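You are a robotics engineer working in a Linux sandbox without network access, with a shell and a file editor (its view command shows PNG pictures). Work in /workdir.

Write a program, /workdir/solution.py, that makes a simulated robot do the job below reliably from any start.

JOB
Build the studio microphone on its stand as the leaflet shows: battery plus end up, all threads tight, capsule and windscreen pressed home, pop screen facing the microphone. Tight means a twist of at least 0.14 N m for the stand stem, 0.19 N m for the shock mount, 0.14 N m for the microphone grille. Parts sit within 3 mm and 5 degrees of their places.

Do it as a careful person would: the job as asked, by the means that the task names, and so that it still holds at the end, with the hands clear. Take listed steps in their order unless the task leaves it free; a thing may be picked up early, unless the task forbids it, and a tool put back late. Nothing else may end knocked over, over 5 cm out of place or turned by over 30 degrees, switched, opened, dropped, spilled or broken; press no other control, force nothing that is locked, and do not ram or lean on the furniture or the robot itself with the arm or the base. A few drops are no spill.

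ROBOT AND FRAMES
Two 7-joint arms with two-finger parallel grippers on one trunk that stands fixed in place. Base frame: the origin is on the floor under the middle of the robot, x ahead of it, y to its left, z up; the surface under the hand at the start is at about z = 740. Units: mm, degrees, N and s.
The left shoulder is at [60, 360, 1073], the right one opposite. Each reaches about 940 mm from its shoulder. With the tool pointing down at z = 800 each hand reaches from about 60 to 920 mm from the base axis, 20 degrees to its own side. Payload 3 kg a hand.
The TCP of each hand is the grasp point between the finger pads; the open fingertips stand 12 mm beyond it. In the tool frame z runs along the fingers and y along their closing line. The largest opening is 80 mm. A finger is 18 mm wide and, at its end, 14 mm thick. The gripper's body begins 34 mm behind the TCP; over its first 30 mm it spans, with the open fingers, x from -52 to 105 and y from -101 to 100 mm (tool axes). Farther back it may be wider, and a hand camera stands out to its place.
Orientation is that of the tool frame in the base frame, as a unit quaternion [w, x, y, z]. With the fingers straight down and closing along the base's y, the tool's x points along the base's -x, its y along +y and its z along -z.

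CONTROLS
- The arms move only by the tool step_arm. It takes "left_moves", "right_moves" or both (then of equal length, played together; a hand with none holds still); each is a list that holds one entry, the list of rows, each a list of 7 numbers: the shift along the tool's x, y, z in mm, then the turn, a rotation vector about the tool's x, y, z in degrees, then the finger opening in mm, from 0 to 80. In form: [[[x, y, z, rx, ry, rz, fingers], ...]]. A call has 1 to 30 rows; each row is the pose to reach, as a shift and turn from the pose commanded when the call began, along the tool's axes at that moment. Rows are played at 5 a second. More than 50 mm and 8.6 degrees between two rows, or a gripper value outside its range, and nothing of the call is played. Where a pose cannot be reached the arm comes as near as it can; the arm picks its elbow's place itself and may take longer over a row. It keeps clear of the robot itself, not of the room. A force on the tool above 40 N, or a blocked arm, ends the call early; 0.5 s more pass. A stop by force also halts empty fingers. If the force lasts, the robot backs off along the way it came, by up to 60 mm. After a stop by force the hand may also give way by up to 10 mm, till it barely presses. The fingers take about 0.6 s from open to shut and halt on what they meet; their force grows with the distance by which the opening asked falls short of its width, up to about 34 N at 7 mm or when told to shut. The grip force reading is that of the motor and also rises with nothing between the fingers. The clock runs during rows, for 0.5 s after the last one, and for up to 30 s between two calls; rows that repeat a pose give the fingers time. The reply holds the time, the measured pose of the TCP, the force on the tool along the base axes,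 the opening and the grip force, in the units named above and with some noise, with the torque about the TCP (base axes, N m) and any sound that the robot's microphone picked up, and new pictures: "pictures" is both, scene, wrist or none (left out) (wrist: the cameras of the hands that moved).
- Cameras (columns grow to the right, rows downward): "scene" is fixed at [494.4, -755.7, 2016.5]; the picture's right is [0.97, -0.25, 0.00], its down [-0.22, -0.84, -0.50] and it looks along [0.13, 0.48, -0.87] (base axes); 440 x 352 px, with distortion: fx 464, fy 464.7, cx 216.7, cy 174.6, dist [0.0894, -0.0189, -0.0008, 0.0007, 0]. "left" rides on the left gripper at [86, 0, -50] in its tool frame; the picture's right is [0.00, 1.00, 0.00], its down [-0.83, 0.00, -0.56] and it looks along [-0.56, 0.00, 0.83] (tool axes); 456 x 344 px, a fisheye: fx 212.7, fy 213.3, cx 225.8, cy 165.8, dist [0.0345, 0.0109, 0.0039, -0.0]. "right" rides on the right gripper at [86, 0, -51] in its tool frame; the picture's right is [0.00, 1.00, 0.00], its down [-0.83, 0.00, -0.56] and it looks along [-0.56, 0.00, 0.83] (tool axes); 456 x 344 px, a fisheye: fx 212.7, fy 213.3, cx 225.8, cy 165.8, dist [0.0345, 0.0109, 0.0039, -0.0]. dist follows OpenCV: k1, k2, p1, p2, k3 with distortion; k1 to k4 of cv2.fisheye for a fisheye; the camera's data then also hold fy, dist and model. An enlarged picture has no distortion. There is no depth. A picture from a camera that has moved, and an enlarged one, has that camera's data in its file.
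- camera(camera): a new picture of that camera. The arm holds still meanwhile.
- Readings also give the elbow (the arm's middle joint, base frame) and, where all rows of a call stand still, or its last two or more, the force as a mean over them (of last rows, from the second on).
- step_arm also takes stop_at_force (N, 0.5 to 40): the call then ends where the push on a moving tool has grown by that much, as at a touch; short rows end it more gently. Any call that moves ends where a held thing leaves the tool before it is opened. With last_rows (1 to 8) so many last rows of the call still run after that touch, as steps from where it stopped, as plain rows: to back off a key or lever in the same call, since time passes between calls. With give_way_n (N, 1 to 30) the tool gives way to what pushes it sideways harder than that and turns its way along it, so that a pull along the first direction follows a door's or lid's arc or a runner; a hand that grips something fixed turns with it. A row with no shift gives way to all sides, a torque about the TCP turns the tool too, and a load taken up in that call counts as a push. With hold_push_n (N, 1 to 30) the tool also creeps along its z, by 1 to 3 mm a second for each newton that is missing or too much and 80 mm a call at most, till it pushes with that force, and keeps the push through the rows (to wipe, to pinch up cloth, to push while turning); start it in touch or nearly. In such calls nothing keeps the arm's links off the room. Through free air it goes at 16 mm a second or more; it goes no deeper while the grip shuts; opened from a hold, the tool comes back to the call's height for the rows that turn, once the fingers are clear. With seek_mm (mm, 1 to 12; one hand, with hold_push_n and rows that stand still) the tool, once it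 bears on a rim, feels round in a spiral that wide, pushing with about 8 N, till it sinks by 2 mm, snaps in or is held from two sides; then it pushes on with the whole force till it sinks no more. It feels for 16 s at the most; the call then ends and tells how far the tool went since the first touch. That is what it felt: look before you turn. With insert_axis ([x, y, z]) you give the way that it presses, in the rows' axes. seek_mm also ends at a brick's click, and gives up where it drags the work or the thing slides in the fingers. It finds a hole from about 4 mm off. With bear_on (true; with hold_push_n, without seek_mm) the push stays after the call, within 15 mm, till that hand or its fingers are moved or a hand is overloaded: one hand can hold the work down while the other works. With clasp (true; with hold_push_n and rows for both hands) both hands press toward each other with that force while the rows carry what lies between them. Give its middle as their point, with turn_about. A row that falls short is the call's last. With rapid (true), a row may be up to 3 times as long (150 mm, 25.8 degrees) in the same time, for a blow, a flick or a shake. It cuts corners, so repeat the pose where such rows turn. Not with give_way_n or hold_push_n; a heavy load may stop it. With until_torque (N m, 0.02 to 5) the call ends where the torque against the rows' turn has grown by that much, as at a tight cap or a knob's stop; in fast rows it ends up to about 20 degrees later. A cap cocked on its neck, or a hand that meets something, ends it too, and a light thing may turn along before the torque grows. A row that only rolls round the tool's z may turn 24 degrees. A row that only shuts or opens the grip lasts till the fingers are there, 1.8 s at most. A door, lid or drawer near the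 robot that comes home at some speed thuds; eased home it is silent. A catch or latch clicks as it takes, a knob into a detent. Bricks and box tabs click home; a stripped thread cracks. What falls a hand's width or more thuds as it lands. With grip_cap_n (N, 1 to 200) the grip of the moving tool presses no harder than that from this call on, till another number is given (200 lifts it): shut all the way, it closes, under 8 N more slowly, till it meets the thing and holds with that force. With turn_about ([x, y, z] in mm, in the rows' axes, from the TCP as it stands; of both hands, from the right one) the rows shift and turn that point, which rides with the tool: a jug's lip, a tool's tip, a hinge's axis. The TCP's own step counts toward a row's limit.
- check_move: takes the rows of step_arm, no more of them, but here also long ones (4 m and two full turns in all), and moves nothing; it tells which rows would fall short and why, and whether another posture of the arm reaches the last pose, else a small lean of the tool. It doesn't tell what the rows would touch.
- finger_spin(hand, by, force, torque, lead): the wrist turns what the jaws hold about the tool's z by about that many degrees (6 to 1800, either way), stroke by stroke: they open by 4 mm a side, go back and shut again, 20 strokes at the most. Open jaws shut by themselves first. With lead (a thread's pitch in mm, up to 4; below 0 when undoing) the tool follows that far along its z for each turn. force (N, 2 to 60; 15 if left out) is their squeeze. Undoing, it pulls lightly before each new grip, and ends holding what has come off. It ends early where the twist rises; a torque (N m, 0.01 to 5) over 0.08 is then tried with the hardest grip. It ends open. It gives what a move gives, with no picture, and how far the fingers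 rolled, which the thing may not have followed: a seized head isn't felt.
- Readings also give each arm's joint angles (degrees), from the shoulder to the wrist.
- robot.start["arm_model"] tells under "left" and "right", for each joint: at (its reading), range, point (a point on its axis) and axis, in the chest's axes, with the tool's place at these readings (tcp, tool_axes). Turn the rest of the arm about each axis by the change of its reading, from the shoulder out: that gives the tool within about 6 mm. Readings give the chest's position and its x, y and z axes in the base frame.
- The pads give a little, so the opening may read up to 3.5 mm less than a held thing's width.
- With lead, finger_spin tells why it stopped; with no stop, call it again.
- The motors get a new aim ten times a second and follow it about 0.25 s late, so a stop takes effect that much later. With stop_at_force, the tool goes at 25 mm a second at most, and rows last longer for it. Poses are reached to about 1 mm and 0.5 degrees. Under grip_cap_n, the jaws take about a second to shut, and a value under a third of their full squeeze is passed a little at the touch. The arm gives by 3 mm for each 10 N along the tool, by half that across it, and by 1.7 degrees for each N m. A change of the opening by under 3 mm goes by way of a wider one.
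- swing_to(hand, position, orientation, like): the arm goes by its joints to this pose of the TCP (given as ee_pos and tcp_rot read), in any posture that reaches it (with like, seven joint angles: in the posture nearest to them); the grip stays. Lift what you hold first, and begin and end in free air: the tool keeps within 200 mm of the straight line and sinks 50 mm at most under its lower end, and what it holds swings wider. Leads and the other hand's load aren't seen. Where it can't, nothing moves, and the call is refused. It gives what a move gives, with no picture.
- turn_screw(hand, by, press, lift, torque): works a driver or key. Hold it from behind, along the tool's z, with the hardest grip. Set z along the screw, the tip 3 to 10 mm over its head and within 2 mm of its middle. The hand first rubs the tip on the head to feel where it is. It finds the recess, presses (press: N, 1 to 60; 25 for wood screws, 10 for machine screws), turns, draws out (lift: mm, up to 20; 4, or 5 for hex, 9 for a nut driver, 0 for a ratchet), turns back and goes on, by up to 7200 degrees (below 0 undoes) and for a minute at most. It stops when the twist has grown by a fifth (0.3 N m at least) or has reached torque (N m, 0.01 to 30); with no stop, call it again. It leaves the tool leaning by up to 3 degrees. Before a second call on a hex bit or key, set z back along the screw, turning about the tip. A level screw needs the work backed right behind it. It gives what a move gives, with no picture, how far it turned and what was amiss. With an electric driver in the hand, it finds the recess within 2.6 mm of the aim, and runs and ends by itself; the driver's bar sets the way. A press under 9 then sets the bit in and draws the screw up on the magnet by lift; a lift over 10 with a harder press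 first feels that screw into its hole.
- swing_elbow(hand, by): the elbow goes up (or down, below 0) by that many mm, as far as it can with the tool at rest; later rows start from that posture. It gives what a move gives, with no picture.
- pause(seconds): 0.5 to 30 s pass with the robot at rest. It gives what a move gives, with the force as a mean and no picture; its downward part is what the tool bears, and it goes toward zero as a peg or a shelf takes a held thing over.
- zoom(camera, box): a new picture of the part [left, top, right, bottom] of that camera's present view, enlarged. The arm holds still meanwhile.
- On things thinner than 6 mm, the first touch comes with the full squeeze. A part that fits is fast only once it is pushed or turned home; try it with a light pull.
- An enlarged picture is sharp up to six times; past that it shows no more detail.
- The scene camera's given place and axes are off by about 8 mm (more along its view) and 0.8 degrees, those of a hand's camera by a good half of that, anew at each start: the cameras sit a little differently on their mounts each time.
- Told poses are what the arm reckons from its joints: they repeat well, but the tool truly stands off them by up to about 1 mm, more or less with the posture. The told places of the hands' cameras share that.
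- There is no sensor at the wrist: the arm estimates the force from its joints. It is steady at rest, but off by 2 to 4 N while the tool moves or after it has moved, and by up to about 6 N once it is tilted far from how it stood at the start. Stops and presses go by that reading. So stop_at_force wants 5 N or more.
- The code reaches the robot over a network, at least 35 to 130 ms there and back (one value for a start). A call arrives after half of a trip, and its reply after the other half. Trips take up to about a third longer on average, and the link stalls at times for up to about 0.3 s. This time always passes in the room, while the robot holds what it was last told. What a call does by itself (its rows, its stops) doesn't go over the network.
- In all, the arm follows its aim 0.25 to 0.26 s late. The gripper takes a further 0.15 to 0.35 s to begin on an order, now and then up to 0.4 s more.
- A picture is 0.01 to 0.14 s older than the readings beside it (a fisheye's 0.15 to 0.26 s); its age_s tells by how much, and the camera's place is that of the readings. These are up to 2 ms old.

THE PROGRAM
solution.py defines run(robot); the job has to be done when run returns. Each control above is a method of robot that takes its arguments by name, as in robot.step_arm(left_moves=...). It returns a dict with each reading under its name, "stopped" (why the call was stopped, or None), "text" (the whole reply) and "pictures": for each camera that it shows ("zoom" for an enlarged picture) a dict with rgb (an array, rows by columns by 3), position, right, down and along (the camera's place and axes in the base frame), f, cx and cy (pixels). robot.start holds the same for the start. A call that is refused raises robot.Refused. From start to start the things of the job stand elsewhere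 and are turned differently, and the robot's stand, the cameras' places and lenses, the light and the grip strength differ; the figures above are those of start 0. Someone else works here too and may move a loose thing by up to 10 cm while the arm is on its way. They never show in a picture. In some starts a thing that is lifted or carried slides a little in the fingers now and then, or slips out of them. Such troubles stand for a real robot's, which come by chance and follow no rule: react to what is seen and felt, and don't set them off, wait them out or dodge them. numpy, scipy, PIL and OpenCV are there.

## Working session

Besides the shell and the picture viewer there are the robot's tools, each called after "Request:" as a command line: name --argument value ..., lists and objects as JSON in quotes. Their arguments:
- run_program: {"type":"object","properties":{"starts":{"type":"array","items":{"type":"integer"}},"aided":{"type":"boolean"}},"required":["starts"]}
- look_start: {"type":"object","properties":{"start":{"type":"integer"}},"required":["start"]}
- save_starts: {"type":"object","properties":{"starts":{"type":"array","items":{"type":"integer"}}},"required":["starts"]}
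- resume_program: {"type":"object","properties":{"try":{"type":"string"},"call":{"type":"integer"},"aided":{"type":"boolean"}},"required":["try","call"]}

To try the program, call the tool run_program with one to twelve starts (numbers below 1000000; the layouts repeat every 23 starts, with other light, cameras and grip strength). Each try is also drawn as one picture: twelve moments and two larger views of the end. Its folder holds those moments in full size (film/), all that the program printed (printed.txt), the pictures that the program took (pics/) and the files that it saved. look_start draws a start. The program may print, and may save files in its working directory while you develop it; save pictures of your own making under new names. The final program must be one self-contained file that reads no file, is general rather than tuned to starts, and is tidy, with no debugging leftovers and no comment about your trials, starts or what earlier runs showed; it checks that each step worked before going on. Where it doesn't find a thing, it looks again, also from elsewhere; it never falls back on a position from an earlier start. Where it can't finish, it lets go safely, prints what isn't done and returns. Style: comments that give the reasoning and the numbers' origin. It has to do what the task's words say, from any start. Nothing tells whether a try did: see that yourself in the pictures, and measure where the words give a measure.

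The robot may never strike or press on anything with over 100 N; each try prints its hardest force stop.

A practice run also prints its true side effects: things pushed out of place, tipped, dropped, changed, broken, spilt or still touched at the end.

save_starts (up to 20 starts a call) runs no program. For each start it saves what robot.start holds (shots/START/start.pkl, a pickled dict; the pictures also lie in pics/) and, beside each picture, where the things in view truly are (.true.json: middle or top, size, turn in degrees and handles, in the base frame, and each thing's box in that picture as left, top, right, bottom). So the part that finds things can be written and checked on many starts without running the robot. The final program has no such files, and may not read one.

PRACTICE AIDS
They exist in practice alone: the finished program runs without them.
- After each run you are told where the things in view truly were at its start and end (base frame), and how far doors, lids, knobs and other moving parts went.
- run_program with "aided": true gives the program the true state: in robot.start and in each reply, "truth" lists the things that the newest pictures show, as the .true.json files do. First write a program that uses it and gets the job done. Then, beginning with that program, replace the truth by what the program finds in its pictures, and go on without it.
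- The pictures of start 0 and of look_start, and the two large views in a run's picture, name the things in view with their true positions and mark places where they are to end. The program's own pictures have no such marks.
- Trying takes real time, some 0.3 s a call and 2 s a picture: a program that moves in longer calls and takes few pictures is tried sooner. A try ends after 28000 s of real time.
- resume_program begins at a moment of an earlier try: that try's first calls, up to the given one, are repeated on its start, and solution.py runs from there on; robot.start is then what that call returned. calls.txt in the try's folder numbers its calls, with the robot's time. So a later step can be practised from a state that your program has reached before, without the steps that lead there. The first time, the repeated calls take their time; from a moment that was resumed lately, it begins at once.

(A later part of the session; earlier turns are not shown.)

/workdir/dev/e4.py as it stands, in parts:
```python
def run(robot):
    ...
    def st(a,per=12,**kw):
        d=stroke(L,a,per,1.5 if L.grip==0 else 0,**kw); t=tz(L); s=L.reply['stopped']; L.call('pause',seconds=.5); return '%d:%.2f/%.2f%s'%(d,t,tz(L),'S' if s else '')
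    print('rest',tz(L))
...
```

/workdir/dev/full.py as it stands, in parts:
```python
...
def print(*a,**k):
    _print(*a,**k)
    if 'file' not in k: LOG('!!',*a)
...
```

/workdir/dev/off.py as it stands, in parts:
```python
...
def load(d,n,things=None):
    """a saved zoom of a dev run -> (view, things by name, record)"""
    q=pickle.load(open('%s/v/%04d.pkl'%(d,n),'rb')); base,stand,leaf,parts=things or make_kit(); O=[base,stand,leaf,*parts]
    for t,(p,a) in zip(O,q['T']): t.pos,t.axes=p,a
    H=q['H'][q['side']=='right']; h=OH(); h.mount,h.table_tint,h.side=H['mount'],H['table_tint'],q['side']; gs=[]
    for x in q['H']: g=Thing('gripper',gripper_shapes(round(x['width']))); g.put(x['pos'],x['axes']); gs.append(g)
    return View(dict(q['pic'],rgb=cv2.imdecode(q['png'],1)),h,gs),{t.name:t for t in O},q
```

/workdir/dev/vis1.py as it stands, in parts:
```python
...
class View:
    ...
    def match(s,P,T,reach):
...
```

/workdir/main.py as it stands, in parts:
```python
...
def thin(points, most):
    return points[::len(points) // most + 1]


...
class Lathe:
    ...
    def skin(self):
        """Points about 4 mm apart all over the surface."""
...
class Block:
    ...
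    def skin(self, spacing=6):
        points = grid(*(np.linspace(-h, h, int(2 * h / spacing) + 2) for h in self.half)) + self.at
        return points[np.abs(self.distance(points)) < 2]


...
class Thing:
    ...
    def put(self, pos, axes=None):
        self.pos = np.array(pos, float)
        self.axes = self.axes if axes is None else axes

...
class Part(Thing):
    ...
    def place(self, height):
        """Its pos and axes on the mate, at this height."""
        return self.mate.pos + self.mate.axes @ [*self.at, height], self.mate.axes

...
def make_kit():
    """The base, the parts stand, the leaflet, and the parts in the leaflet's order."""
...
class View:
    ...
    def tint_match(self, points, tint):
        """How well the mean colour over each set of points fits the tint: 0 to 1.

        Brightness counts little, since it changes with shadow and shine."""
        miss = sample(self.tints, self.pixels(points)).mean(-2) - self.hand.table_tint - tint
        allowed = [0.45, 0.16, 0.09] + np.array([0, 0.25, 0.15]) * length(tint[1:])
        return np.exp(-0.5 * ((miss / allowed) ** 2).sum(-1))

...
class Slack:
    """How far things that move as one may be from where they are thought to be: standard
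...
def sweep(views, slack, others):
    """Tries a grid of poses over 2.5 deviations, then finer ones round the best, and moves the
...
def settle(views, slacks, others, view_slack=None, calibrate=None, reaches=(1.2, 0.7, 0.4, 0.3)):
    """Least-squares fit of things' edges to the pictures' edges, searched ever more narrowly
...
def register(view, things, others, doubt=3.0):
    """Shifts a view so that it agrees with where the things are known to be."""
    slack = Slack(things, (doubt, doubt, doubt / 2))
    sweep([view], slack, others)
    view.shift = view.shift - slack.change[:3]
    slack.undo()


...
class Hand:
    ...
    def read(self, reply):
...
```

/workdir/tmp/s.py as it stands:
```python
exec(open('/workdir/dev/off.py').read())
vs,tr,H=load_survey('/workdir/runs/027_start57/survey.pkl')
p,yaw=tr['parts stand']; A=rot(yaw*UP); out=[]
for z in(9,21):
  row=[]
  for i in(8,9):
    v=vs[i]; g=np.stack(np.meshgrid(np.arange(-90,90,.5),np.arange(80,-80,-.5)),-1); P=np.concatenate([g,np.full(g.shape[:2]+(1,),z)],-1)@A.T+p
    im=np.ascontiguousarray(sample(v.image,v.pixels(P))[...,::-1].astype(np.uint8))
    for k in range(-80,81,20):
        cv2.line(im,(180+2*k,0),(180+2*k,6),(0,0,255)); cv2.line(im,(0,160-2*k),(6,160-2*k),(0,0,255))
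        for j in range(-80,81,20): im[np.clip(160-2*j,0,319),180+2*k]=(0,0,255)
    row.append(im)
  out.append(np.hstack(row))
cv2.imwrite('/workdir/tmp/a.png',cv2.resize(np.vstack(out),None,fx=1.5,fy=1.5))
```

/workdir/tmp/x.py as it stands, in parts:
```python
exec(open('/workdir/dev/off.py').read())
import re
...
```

```bash
cd /workdir; python3 dev/s.py runs/033_start{0,1,3,7}
```

```text
===== runs/033_start0 483 calls
            
 stem        @49 r13 t0 p0.96 a0.93/0.84 a0.94/0.81 L+5.0 L+5.1 T(0.07 0.49 0.36 0.37) L+0.2
 shock mount @113 r9 t0 p0.81 a0.8/0.8 a0.8/0.78 <129 stopped in row 8 (right hand): the force on the tool changed by as muc> L+4.7 L+4.9 T(0.17 0.23 0.47 0.37) L+0.7
 body        @174 r18 t0 p0.91 a0.95/0.83 a0.94/0.82 L-0.6
 name cube   @198 l69 t18 p1. a0.98/0.89 a0.99/0.87 L+0.4
 battery     @222 r20 t0 p0.91 a0.8/0.91 a0.82/0.92 shines True [-0.98 -0.63 -0.06] L+0.0
 ring        @252 p0.88 SETDOWN r17 t0 p0.84 a0.86/0.92 a0.92/0.92 L+0.6
 capsule     @297 r13 t0 p0.9 a0.65/0.94 a0.59/0.88 L+0.1
 grille      @322 l25 t10 p0.87 a0.83/0.97 a0.78/0.95 L+2.2 L+1.9 T(-0.02 0.37 0.31 0.31) L-1.1
 windscreen  @399 r13 t0 p0.92 a0.77/0.88 a0.8/0.84 L+1.7
 post        @427 r64 t18 p0.92 a0.83/0.86 a0.86/0.87 L-0.2
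 pop screen  @455 r41 t0 p0.62 a0.65/0.91 a0.67/0.93 L+0.1
===== runs/033_start1 546 calls
            
 stem        @50 l9 t0 p0.82 a0.84/0.81 a0.79/0.78 L+5.1 L+4.2 T(0.11 0.16 0.38 0.48) L+0.3
 shock mount @134 l8 t0 p0.82 a0.82/0.71 a0.79/0.7 L+4.6 L+4.7 T(-0.01 0.37 0.36 0.34) L+0.7
 body        @197 l33 t18 p0.95 a0.93/0.82 a0.96/0.83 L-0.3
 name cube   @220 l67 t10 p0.95 a0.97/0.91 a0.98/0.89 L+0.2
 battery     @246 r36 t0 p0.92 a0.41/0.9 a0.85/0.89 shines True [-1.22 -0.4   0.52] L+0.0
 ring        @277 l19 t0 p0.83 a0.85/0.89 a0.84/0.89 L+0.2
 capsule     @301 p0.96 SETDOWN <318 stopped in row 5 (right hand): the force on the tool changed by as muc> l11 t0 p0.92 a0.77/0.92 a0.82/0.93 L-0.5
 grille      @347 l14 t0 p0.2 
      !! setback: the grille is not where it was
      ABSENT l25 t0 p0.97 a0.84/0.87 a0.87/0.91 L+2.2 L+3.0 T(0.23 0.32 0.35 0.40) L+0.3
 windscreen  @463 l17 t0 p0.88 a0.75/0.93 a0.81/0.88 L+1.0
 post        @491 r62 t18 p0.89 a0.82/0.88 a0.82/0.83 L-1.1
 pop screen  @516 r40 t0 p0.64 a0.74/0.89 a0.74/0.89 L-0.1
===== runs/033_start3 597 calls
             p0.99 SETDOWN <62 stopped in row 16 (left hand): the force on the tool changed by as muc>
 stem        @65 l15 t0 p0.81 a0.8/0.83 a0.75/0.78 L+5.2 L+5.1 T(0.01 0.43 0.48 0.54) L+0.4
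 shock mount @127 l9 t0 p0.82 a0.8/0.73 a0.81/0.71 L+4.9 L+4.7 T(0.26 0.28 0.33 0.64) L+0.9
 body        @201 l11 t0 p0.89 a0.91/0.82 a0.96/0.82 L-0.9
 name cube   @223 l45 t0 p0.99 a0.97/0.91 a0.96/0.9 L+0.2
 battery     @247 l43 t18 p0.93 a0.79/0.92 a0.8/0.9 shines True [0.37 0.4  0.41] L+0.0
 ring        @275 l17 t0 p0.82 a0.84/0.93 a0.84/0.94 L+0.0
 capsule     @301 r42 t26 p0.81 <313 stopped in row 8 (right hand): the held thing left the tool; the comma> 
      !! setback: the capsule slipped out of the fingers
      L-1.4
 grille      @343 l13 t0 p0.95 a0.72/0.86 a0.85/0.91 L+2.3 L+2.2 T(0.11 0.31 0.35 0.38) L+0.6
 windscreen  @425 l20 t0 p0.88 a0.75/0.88 a0.78/0.89 L+1.2
 post        @452 r67 t18 p0.89 
      !! setback: the right hand falls short of its goal
      SETDOWN ABSENT r65 t18 p0.99 a0.85/0.86 a0.9/0.84 L-0.3
 pop screen  @522 r58 t10 p0.54 
      !! setback: the right hand falls short of its goal
      SETDOWN ABSENT l44 t10 p0.65 a0.75/0.94 a0.73/0.93 L-0.4
===== runs/033_start7 462 calls
            
 stem        @51 l11 t0 p0.76 a0.87/0.83 a0.81/0.79 <69 stopped in row 8 (left hand): the force on the tool changed by as much> L+5.3 L+4.9 T(0.04 0.37 0.56 0.48) L+0.2
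 shock mount @114 l10 t0 p0.81 a0.79/0.73 a0.79/0.71 L+5.1 L+4.8 T(0.25 0.30 0.25 0.44) L+0.3
 body        @176 l7 t0 p0.9 a0.95/0.81 a0.99/0.78 L-1.1
 name cube   @200 l47 t0 p0.99 a0.96/0.88 a0.96/0.9 L+0.8
 battery     @225 l20 t0 p0.94 a0.81/0.88 a0.81/0.9 shines True [-1.09 -0.97  0.37] L+0.0
 ring        @255 l23 t0 p0.84 a0.85/0.88 a0.83/0.87 L+0.5
 capsule     @281 r214 t-34 p0.82 a0.83/0.94 a0.84/0.92 L-0.3
 grille      @306 l15 t0 p0.95 a0.87/0.9 a0.85/0.95 L+2.9 L+2.4 T(0.25 0.35 0.31 0.32) L+0.1
 windscreen  @385 l10 t0 p0.92 a0.74/0.92 a0.77/0.85 L+0.8
 post        @410 r63 t18 p0.82 a0.84/0.86 a0.74/0.84 L-0.1
 pop screen  @435 r42 t0 p0.76 a0.69/0.87 a0.71/0.89 L-0.3
```

View /workdir/runs/033_start3/film.png

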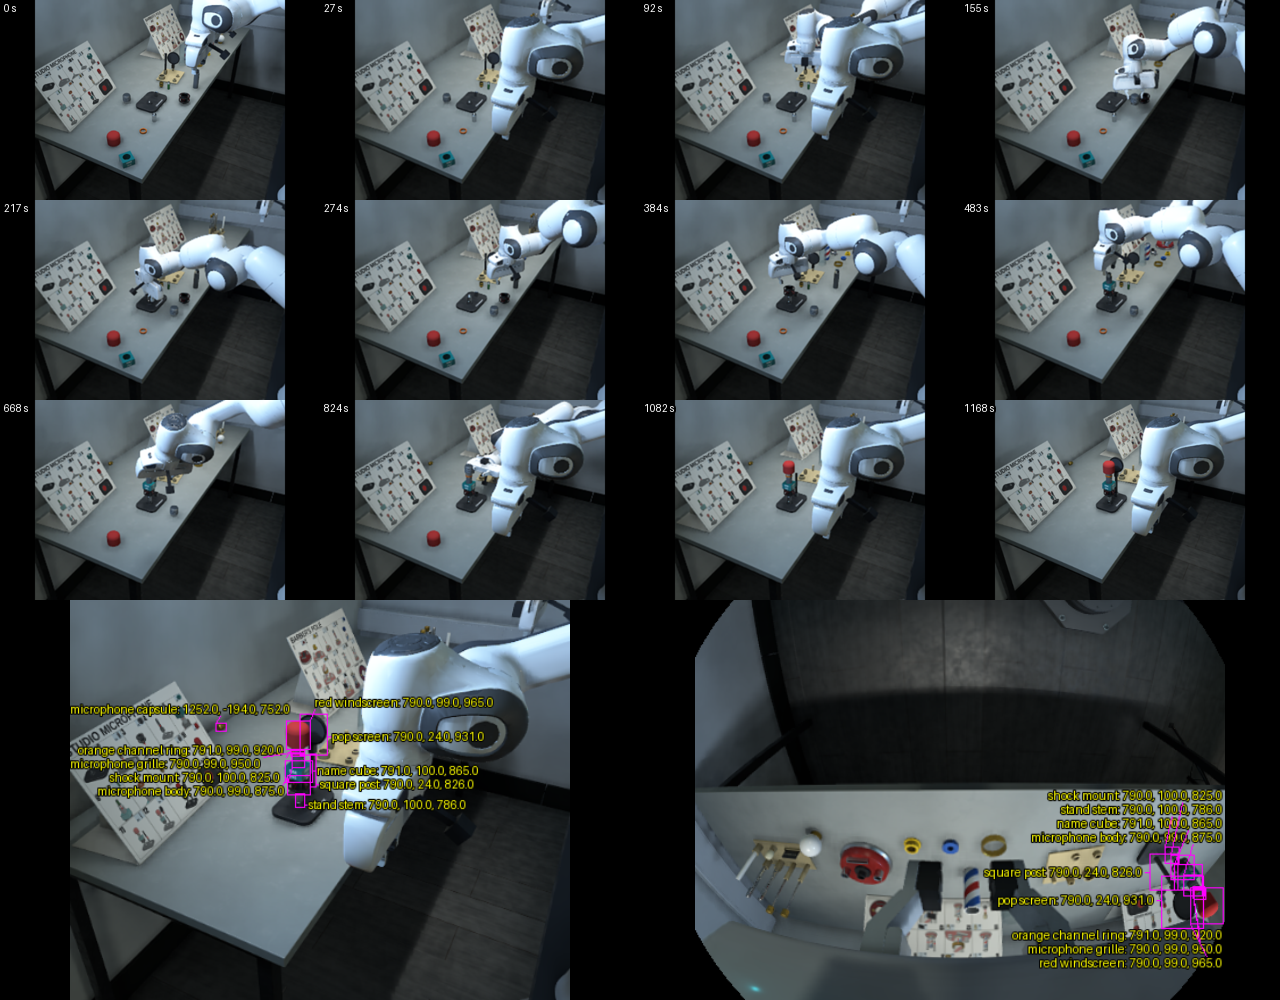

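```bash
cd /workdir && grep -n 'CK add capsule' runs/033_start3/log.txt; awk '/CK add capsule/{f=1} /in place: capsule/{f=0} f' runs/033_start3/log.txt | cut -c1-260 | grep -v 'zoom\|   # \(base\|parts\|leaf\|stem\|shock\|body\|name\|batt\|ring\|gri\|wind\|post\|pop\|mounts\)' | sed -n '1,24p;40,70p'; grep -B12 -A3 'falls short' runs/033_start3/log.txt | cut -c1-330
```

```text
505:>> CK add capsule 301
>> CK add capsule 301
>> fit capsule right cost 42 pick [820.55 -94.32 764.11  20.    26.  ] place [789.68  98.14 948.4   39.92  26.  ] lift 0 tcp [ 0.  0. 24.] op 37 cpu 162 21:43:39
>> pick capsule right cost 42 pick [820.55 -94.32 764.11  20.    26.  ] place [789.68  98.14 948.4   39.92  26.  ] lift 0 tcp [ 0.  0. 24.] op 37 cpu 162 21:43:39
302 step_ l 588.9 [397.9, 538.0, 1081.4] F [1.7, -1.4, 0.5] T 0.01 w 48.0 [-12, -31, -14, 147, -8, 64, -20]
303 step_ l 589.8 [400.2, 540.2, 1080.1] F [-0.3, 0.0, 0.6] T 0.08 w 48.0 [-12, -30, -14, 146, -8, 63, -21]
304 step_ r 591.6 [608.8, -115.6, 1057.0] F [1.3, -0.7, -0.3] T 0.15 w 37.0 [22, 1, 0, 128, 25, 30, -47]
305 step_ r 594.7 [799.9, -101.5, 941.5] F [-0.2, -0.7, -0.4] T 0.0 w 37.0 [30, 40, -12, 90, 15, 26, -10]
   # check_unmoved base [0.91] [788.95  75.12 740.12] -89.9
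   # check_unmoved parts stand [0.67] [ 825.16 -233.7   739.69] -84.0
   # check_unmoved capsule [0.92] [820.51 -95.03 740.07] 0.0
307 step_ r 597.0 [800.4, -101.7, 809.2] F [0.5, -1.0, -0.7] T -0.02 w 37.0 [26, 54, -7, 86, 17, 16, -12]
   # pick fit_032 [0.81] ('capsule', array([-0.29, -0.61, -0.33,  0.  ,  0.  ,  0.  ])) shift [0. 0. 0.]
309 step_ r 598.1 [802.8, -100.7, 799.9] F [0.1, -0.8, 0.3] T 0.12 w 37.0 [26, 55, -7, 84, 17, 15, -12]
310 step_ r 600.7 [820.7, -95.4, 764.1] F [-0.5, 0.0, -1.9] T 0.0 w 37.0 [25, 63, -6, 75, 16, 16, -12]
311 step_ r 601.8 [820.7, -95.3, 763.9] F [-0.2, -0.3, -1.6] T 0.05 w 22.0 [25, 63, -6, 75, 16, 16, -12]
312 step_ r 603.4 [820.9, -95.2, 793.6] F [0.1, -0.5, -1.7] T -0.09 w 22.0 [26, 60, -8, 78, 18, 18, -13]
313 step_ r 605.5 [816.8, -67.1, 964.6] F [0.7, -0.1, -0.8] T 0.15 w 0.0 [29, 43, -11, 80, 14, 32, -10] stopped in row 8 (right hand): the held thing left the tool; the commanded pose is now the measured one
!! setback: the capsule slipped out of the fingers
>> withdraw cpu 163 21:44:10
314 step_ r 606.6 [817.6, -69.6, 964.1] F [0.7, -0.4, -0.5] T 0.04 w 12.0 [29, 43, -11, 80, 14, 32, -10]
315 step_ r 608.2 [792.8, -79.6, 1017.8] F [0.6, -0.2, -0.8] T -0.02 w 12.0 [30, 34, -12, 87, 13, 34, -9]
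316 step_ r 613.6 [401.3, -540.9, 1083.2] F [-0.7, 1.0, -1.1] T 0.04 w 12.0 [8, -35, -32, 145, -20, 66, -11]
317 step_ r 614.6 [400.1, -540.3, 1079.4] F [-0.2, 0.5, 0.4] T 0.06 w 12.0 [8, -35, -32, 146, -19, 66, -11]
318 swing r 615.9 [400.4, -540.4, 1079.5] F [-0.8, 0.4, 0.4] T 0.17 w 12.0 [-11, -30, -16, 146, -9, 64, -20]
340 step_ r 673.1 [609.5, -115.8, 1056.8] F [-0.1, -1.1, 0.5] T 0.01 w 12.0 [32, 1, -9, 128, 25, 29, -46]
>> find_on_mate  capsule cpu 182 21:45:49
>> look_at_stack    cpu 182 21:45:49
   # find_on_mate capsule [0.37] [790.36  98.27 922.97] -90.0
   # find_on_mate capsule [0.16] [790.28  98.11 930.5 ] -90.0
   # find_on_mate capsule [0.12] [790.15  98.1  931.63] -90.0
   # on mate fit_033 ('level 105.67 (seat 107.1 stop 107.1)', array([0.04, 0.28, 0.  ]), 'skew 0.0') true [1252.0, -194.0] z735.0 yaw 172.0 tilt 90 base [790.34  72.99 740.  ] true [790.0, 75.0] z740.0 yaw -90.0 tilt 0
455 swing l 885.1 [400.6, 540.3, 1080.0] F [1.0, -0.3, -0.1] T 0.07 w 70.8 [-5, -31, -21, 146, -12, 64, -18]
456 step_ r 886.2 [611.1, -116.5, 1099.2] F [0.4, -0.3, -0.4] T 0.09 w 24.0 [22, -2, 0, 124, 22, 35, -43]
457 step_ r 890.8 [845.7, -235.8, 916.6] F [0.8, -0.2, 0.3] T 0.03 w 24.0 [18, 46, -12, 79, 11, 38, -4]
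458 step_ r 891.8 [844.6, -237.3, 916.4] F [0.1, -0.3, -0.4] T 0.08 w 24.0 [18, 46, -12, 79, 12, 38, -3]
459 zoom r
   # pick fit_045 [0.89] ('post', array([-0.78, -1.1 , -0.05, -0.  , -0.  ,  0.1 ])) shift [0. 0. 0.]
460 step_ r 893.0 [846.2, -237.0, 906.4] F [-1.0, -0.7, 0.6] T 0.06 w 24.0 [17, 47, -11, 78, 12, 38, -4]
461 step_ r 895.5 [859.2, -235.4, 868.3] F [-0.6, -1.4, 0.6] T 0.15 w 24.0 [17, 54, -11, 73, 12, 36, -3]
462 step_ r 896.7 [859.2, -235.4, 868.4] F [-0.6, -1.5, 0.6] T 0.14 w 9.5 [17, 54, -11, 73, 12, 36, -3]
463 step_ r 898.2 [859.3, -235.8, 898.3] F [-0.1, -1.4, -1.8] T 0.11 w 9.5 [17, 51, -11, 73, 11, 39, -3]
464 step_ r 902.6 [805.4, -45.1, 1131.1] F [0.0, 0.3, 0.1] T 0.0 w 9.5 [17, 55, 10, 29, 5, 84, -48] right hand out of reach, approached as far as the arm can: row 17 (row 17: the arm is stretched; short by 22.0 mm and 7.0 degrees)
465 step_ r 903.4 [803.1, -40.2, 1130.3] F [-0.7, -0.3, -0.6] T 0.01 w 9.5 [16, 56, 12, 28, 4, 84, -49] right hand out of reach, approached as far as the arm can: row 1 (row 1: the arm is stretched; short by 17.0 mm and 5.0 degrees)
!! setback: the right hand falls short of its goal
>> withdraw cpu 206 21:54:49
>> put_aside right cpu 206 21:54:49
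>> set_down right   cpu 206 21:54:49
--
524 step_ l 1016.7 [400.1, 539.9, 1080.3] F [1.2, -2.0, 1.2] T 0.07 w 70.8 [1, -33, -26, 146, -16, 65, -15]
525 step_ r 1018.0 [789.4, 3.5, 923.4] F [-0.2, -0.5, 0.2] T 0.03 w 22.5 [14, 59, 17, 53, 3, 62, -69]
526 step_ r 1022.7 [826.4, -297.7, 919.9] F [-0.2, -0.2, 0.0] T 0.11 w 22.5 [10, 44, -6, 79, 6, 48, -4]
527 zoom r
   # pick fit_051 [0.54] ('pop screen', array([-0.86,  0.62,  0.01, -0.  , -0.  ,  0.3 ])) shift [ 0. -0. -0.]
528 step_ r 1023.9 [827.5, -297.1, 910.3] F [-0.8, -0.3, -0.7] T 0.15 w 22.5 [9, 45, -6, 78, 6, 47, -4]
529 step_ r 1026.5 [833.7, -295.2, 870.4] F [-0.3, -0.5, 0.3] T 0.04 w 22.5 [9, 50, -6, 76, 6, 45, -5]
530 step_ r 1027.4 [834.6, -296.5, 870.0] F [0.1, -0.7, 0.3] T 0.0 w 22.5 [9, 50, -6, 76, 6, 45, -4]
531 step_ r 1028.6 [834.5, -296.5, 870.0] F [-0.1, -0.4, 0.1] T 0.0 w 7.0 [9, 50, -6, 76, 6, 45, -4]
532 step_ r 1030.1 [834.3, -296.6, 900.1] F [-0.6, -1.8, -1.5] T 0.08 w 7.0 [9, 47, -6, 76, 6, 47, -4]
533 step_ r 1034.2 [789.2, -24.0, 1110.8] F [0.6, 0.2, 0.2] T 0.07 w 7.0 [28, 58, -7, 25, 2, 88, 23] right hand out of reach, approached as far as the arm can: row 16 (row 16: the arm is stretched; short by 21.0 mm and 0.0 degrees)
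534 step_ r 1034.9 [788.0, -21.3, 1111.0] F [0.6, -0.1, -1.2] T 0.21 w 7.0 [28, 58, -7, 25, 2, 88, 24] right hand out of reach, approached as far as the arm can: row 1 (row 1: the arm is stretched; short by 22.0 mm and 1.0 degrees)
!! setback: the right hand falls short of its goal
>> withdraw cpu 226 21:58:23
>> put_aside right cpu 226 21:58:23
>> set_down right   cpu 226 21:58:23
```

```bash
cd /workdir && grep -h 'snap' runs/033_start*/log.txt | cut -c1-120; cat > dev/onmate.py <<'E'
"""support of a part on its mate, present and absent, from saved views"""
exec(open('/workdir/dev/off.py').read())
import re
kit=make_kit(); parts=kit[3]; res={}
def best(views,part,O):
    fits=[]
    for h in np.arange(part.seat,part.stop+6,5):
        part.put(*part.place(h)); sl=Slack([part],(0.4,0.4,1.2),(0,0,4 if part.period else 0)); sweep(views,sl,O); s,=settle(views,[sl],O)
        fits.append((s,max(v.tint_match(thin(part.skin(),60),part.tint) for v in views)))
    return max(fits)
for d in sys.argv[1:]:
    L=open(d+'/log.txt').read().split('\n')
    for i,l in enumerate(L):
        m=re.match(r'>> find_on_mate  (.*) cpu',l)
        if not m: continue
        ns=[int(x.split()[0]) for x in L[i+2:i+4] if 'zoom' in x]
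        views=[]
        for n in ns: v,N,q=load(d,n,kit); views.append(v)
        O=list(N.values()); part=N[m[1]]; stack=[N[x] for x in q['stack']]
        if part.name=='battery': continue
        sweep(views[:1],Slack(stack,(2,2,.4)),O)
        for v in views[1:]: register(v,stack,O)
        res.setdefault(part.name,[[],[]])[0].append((len(ns),*best(views,part,O)))
        k=parts.index(part)+1
        if k<11 and parts[k].name=='battery': k+=1
        if k<11 and len(ns)==2: res.setdefault(parts[k].name,[[],[]])[1].append((len(ns),*best(views,parts[k],O)))
for k,(p,a) in res.items(): print(k,'\n  present',*['%d:%.2f/%.2f'%x for x in p],'\n  absent ',*['%.2f/%.2f'%x[1:] for x in a])
E
python3 dev/onmate.py runs/033_start{0,1,3,7} runs/032_start2 runs/029_start2
```

```text
316 step_ r 646.5 [741.7, -98.9, 948.6] F [-2.5, -1.1, 7.7] T 0.18 w 22.2 [10, 41, 16, 78, -12, 63, -13] heard: snap
421 step_ r 855.8 [742.2, -96.8, 976.1] F [-2.6, -1.8, 7.3] T 0.11 w 56.5 [9, 40, 17, 76, -12, 66, -12] heard: snap
341 step_ l 653.9 [741.8, 49.2, 948.0] F [-2.1, 2.6, 9.1] T 0.0 w 22.0 [17, 44, 11, 72, -8, 65, -12] heard: snap
485 step_ l 921.4 [741.0, 49.6, 975.6] F [-0.1, 0.5, 7.6] T -0.05 w 56.2 [18, 43, 10, 69, -8, 69, -12] heard: snap
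446 step_ l 870.2 [789.7, 99.2, 976.1] F [0.5, 0.2, 9.5] T 0.18 w 55.8 [15, 51, 9, 55, -8, 75, -18] heard: snap
300 step_ r 606.4 [734.3, 94.8, 947.9] F [-1.3, -3.7, 7.3] T 0.15 w 21.8 [18, 45, 19, 86, -20, 18, -175] heard: snap
404 step_ l 815.3 [740.6, 98.7, 976.0] F [-1.9, 1.0, 10.3] T -0.01 w 56.0 [14, 38, 9, 77, -6, 65, -15] heard: snap
stem 
  present 2:0.81/0.69 1:0.87/0.32 1:0.90/0.17 2:0.75/0.43 1:0.80/0.26 1:0.77/0.17 2:0.73/0.31 1:0.78/0.25 1:0.69/0.17 2:0.72/0.29 1:0.72/0.29 1:0.69/0.25 2:0.70/0.42 1:0.57/0.40 
  absent 
shock mount 
  present 2:0.80/0.93 1:0.83/0.42 1:0.82/0.62 2:0.81/0.85 1:0.78/0.63 1:0.78/0.66 2:0.81/0.82 1:0.78/0.45 1:0.82/0.41 2:0.81/0.95 1:0.79/0.65 1:0.81/0.76 2:0.78/0.82 1:0.73/0.77 
  absent  0.18/0.18 0.17/0.78 0.15/0.06 0.21/0.08 0.15/0.95
body 
  present 2:0.86/0.90 2:0.83/0.79 2:0.93/0.63 2:0.88/0.82 2:0.90/0.88 
  absent  0.22/0.00 0.25/0.00 0.20/0.00 0.23/0.00 0.17/0.00
name cube 
  present 2:0.97/0.68 2:0.81/0.55 2:0.93/0.31 2:0.98/0.52 2:0.97/0.72 
  absent  0.28/0.06 0.27/0.07 0.29/0.07 0.25/0.07 0.20/0.09
ring 
  present 2:0.89/0.87 2:0.90/0.88 2:0.88/0.60 2:0.90/0.73 2:0.87/0.76 
  absent  0.37/0.11 0.31/0.09 0.24/0.04 0.29/0.08 0.31/0.11
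capsule 
  present 2:0.78/0.88 2:0.93/0.79 2:0.37/0.12 2:0.96/0.82 2:0.94/0.74 
  absent  0.35/0.11 0.28/0.12 0.27/0.08 0.32/0.13 0.33/0.11
grille 
  present 2:0.87/0.98 1:0.94/0.91 1:0.94/0.86 2:0.27/0.12 2:0.90/0.97 1:0.93/0.79 1:0.95/0.70 2:0.82/0.88 1:0.96/0.53 1:0.94/0.59 2:0.87/0.91 1:0.97/0.76 1:0.97/0.79 2:0.74/0.80 1:0.93/0.75 1:0.92/0.80 
  absent  0.20/0.11 0.27/0.19 0.26/0.80 0.20/0.64 0.27/0.22
windscreen 
  present 2:0.87/0.96 2:0.85/0.94 2:0.77/0.75 2:0.84/0.91 2:0.82/0.96 
  absent  0.25/0.01 0.17/0.02 0.25/0.01 0.14/0.01 0.24/0.01 0.20/0.01
post 
  present 2:0.87/0.64 2:0.87/0.25 2:0.05/0.47 2:0.89/0.41 2:0.84/0.31 2:0.85/0.33 
  absent  0.14/0.00 0.15/0.78 0.12/0.43 0.10/0.66 0.11/0.64
pop screen 
  present 2:0.80/0.62 2:0.81/0.61 2:0.19/0.56 2:0.73/0.39 2:0.78/0.52 2:0.79/0.40 
  absent  0.19/0.00 0.25/0.00 0.14/0.00 0.19/0.00 0.21/0.00 0.09/0.00
```

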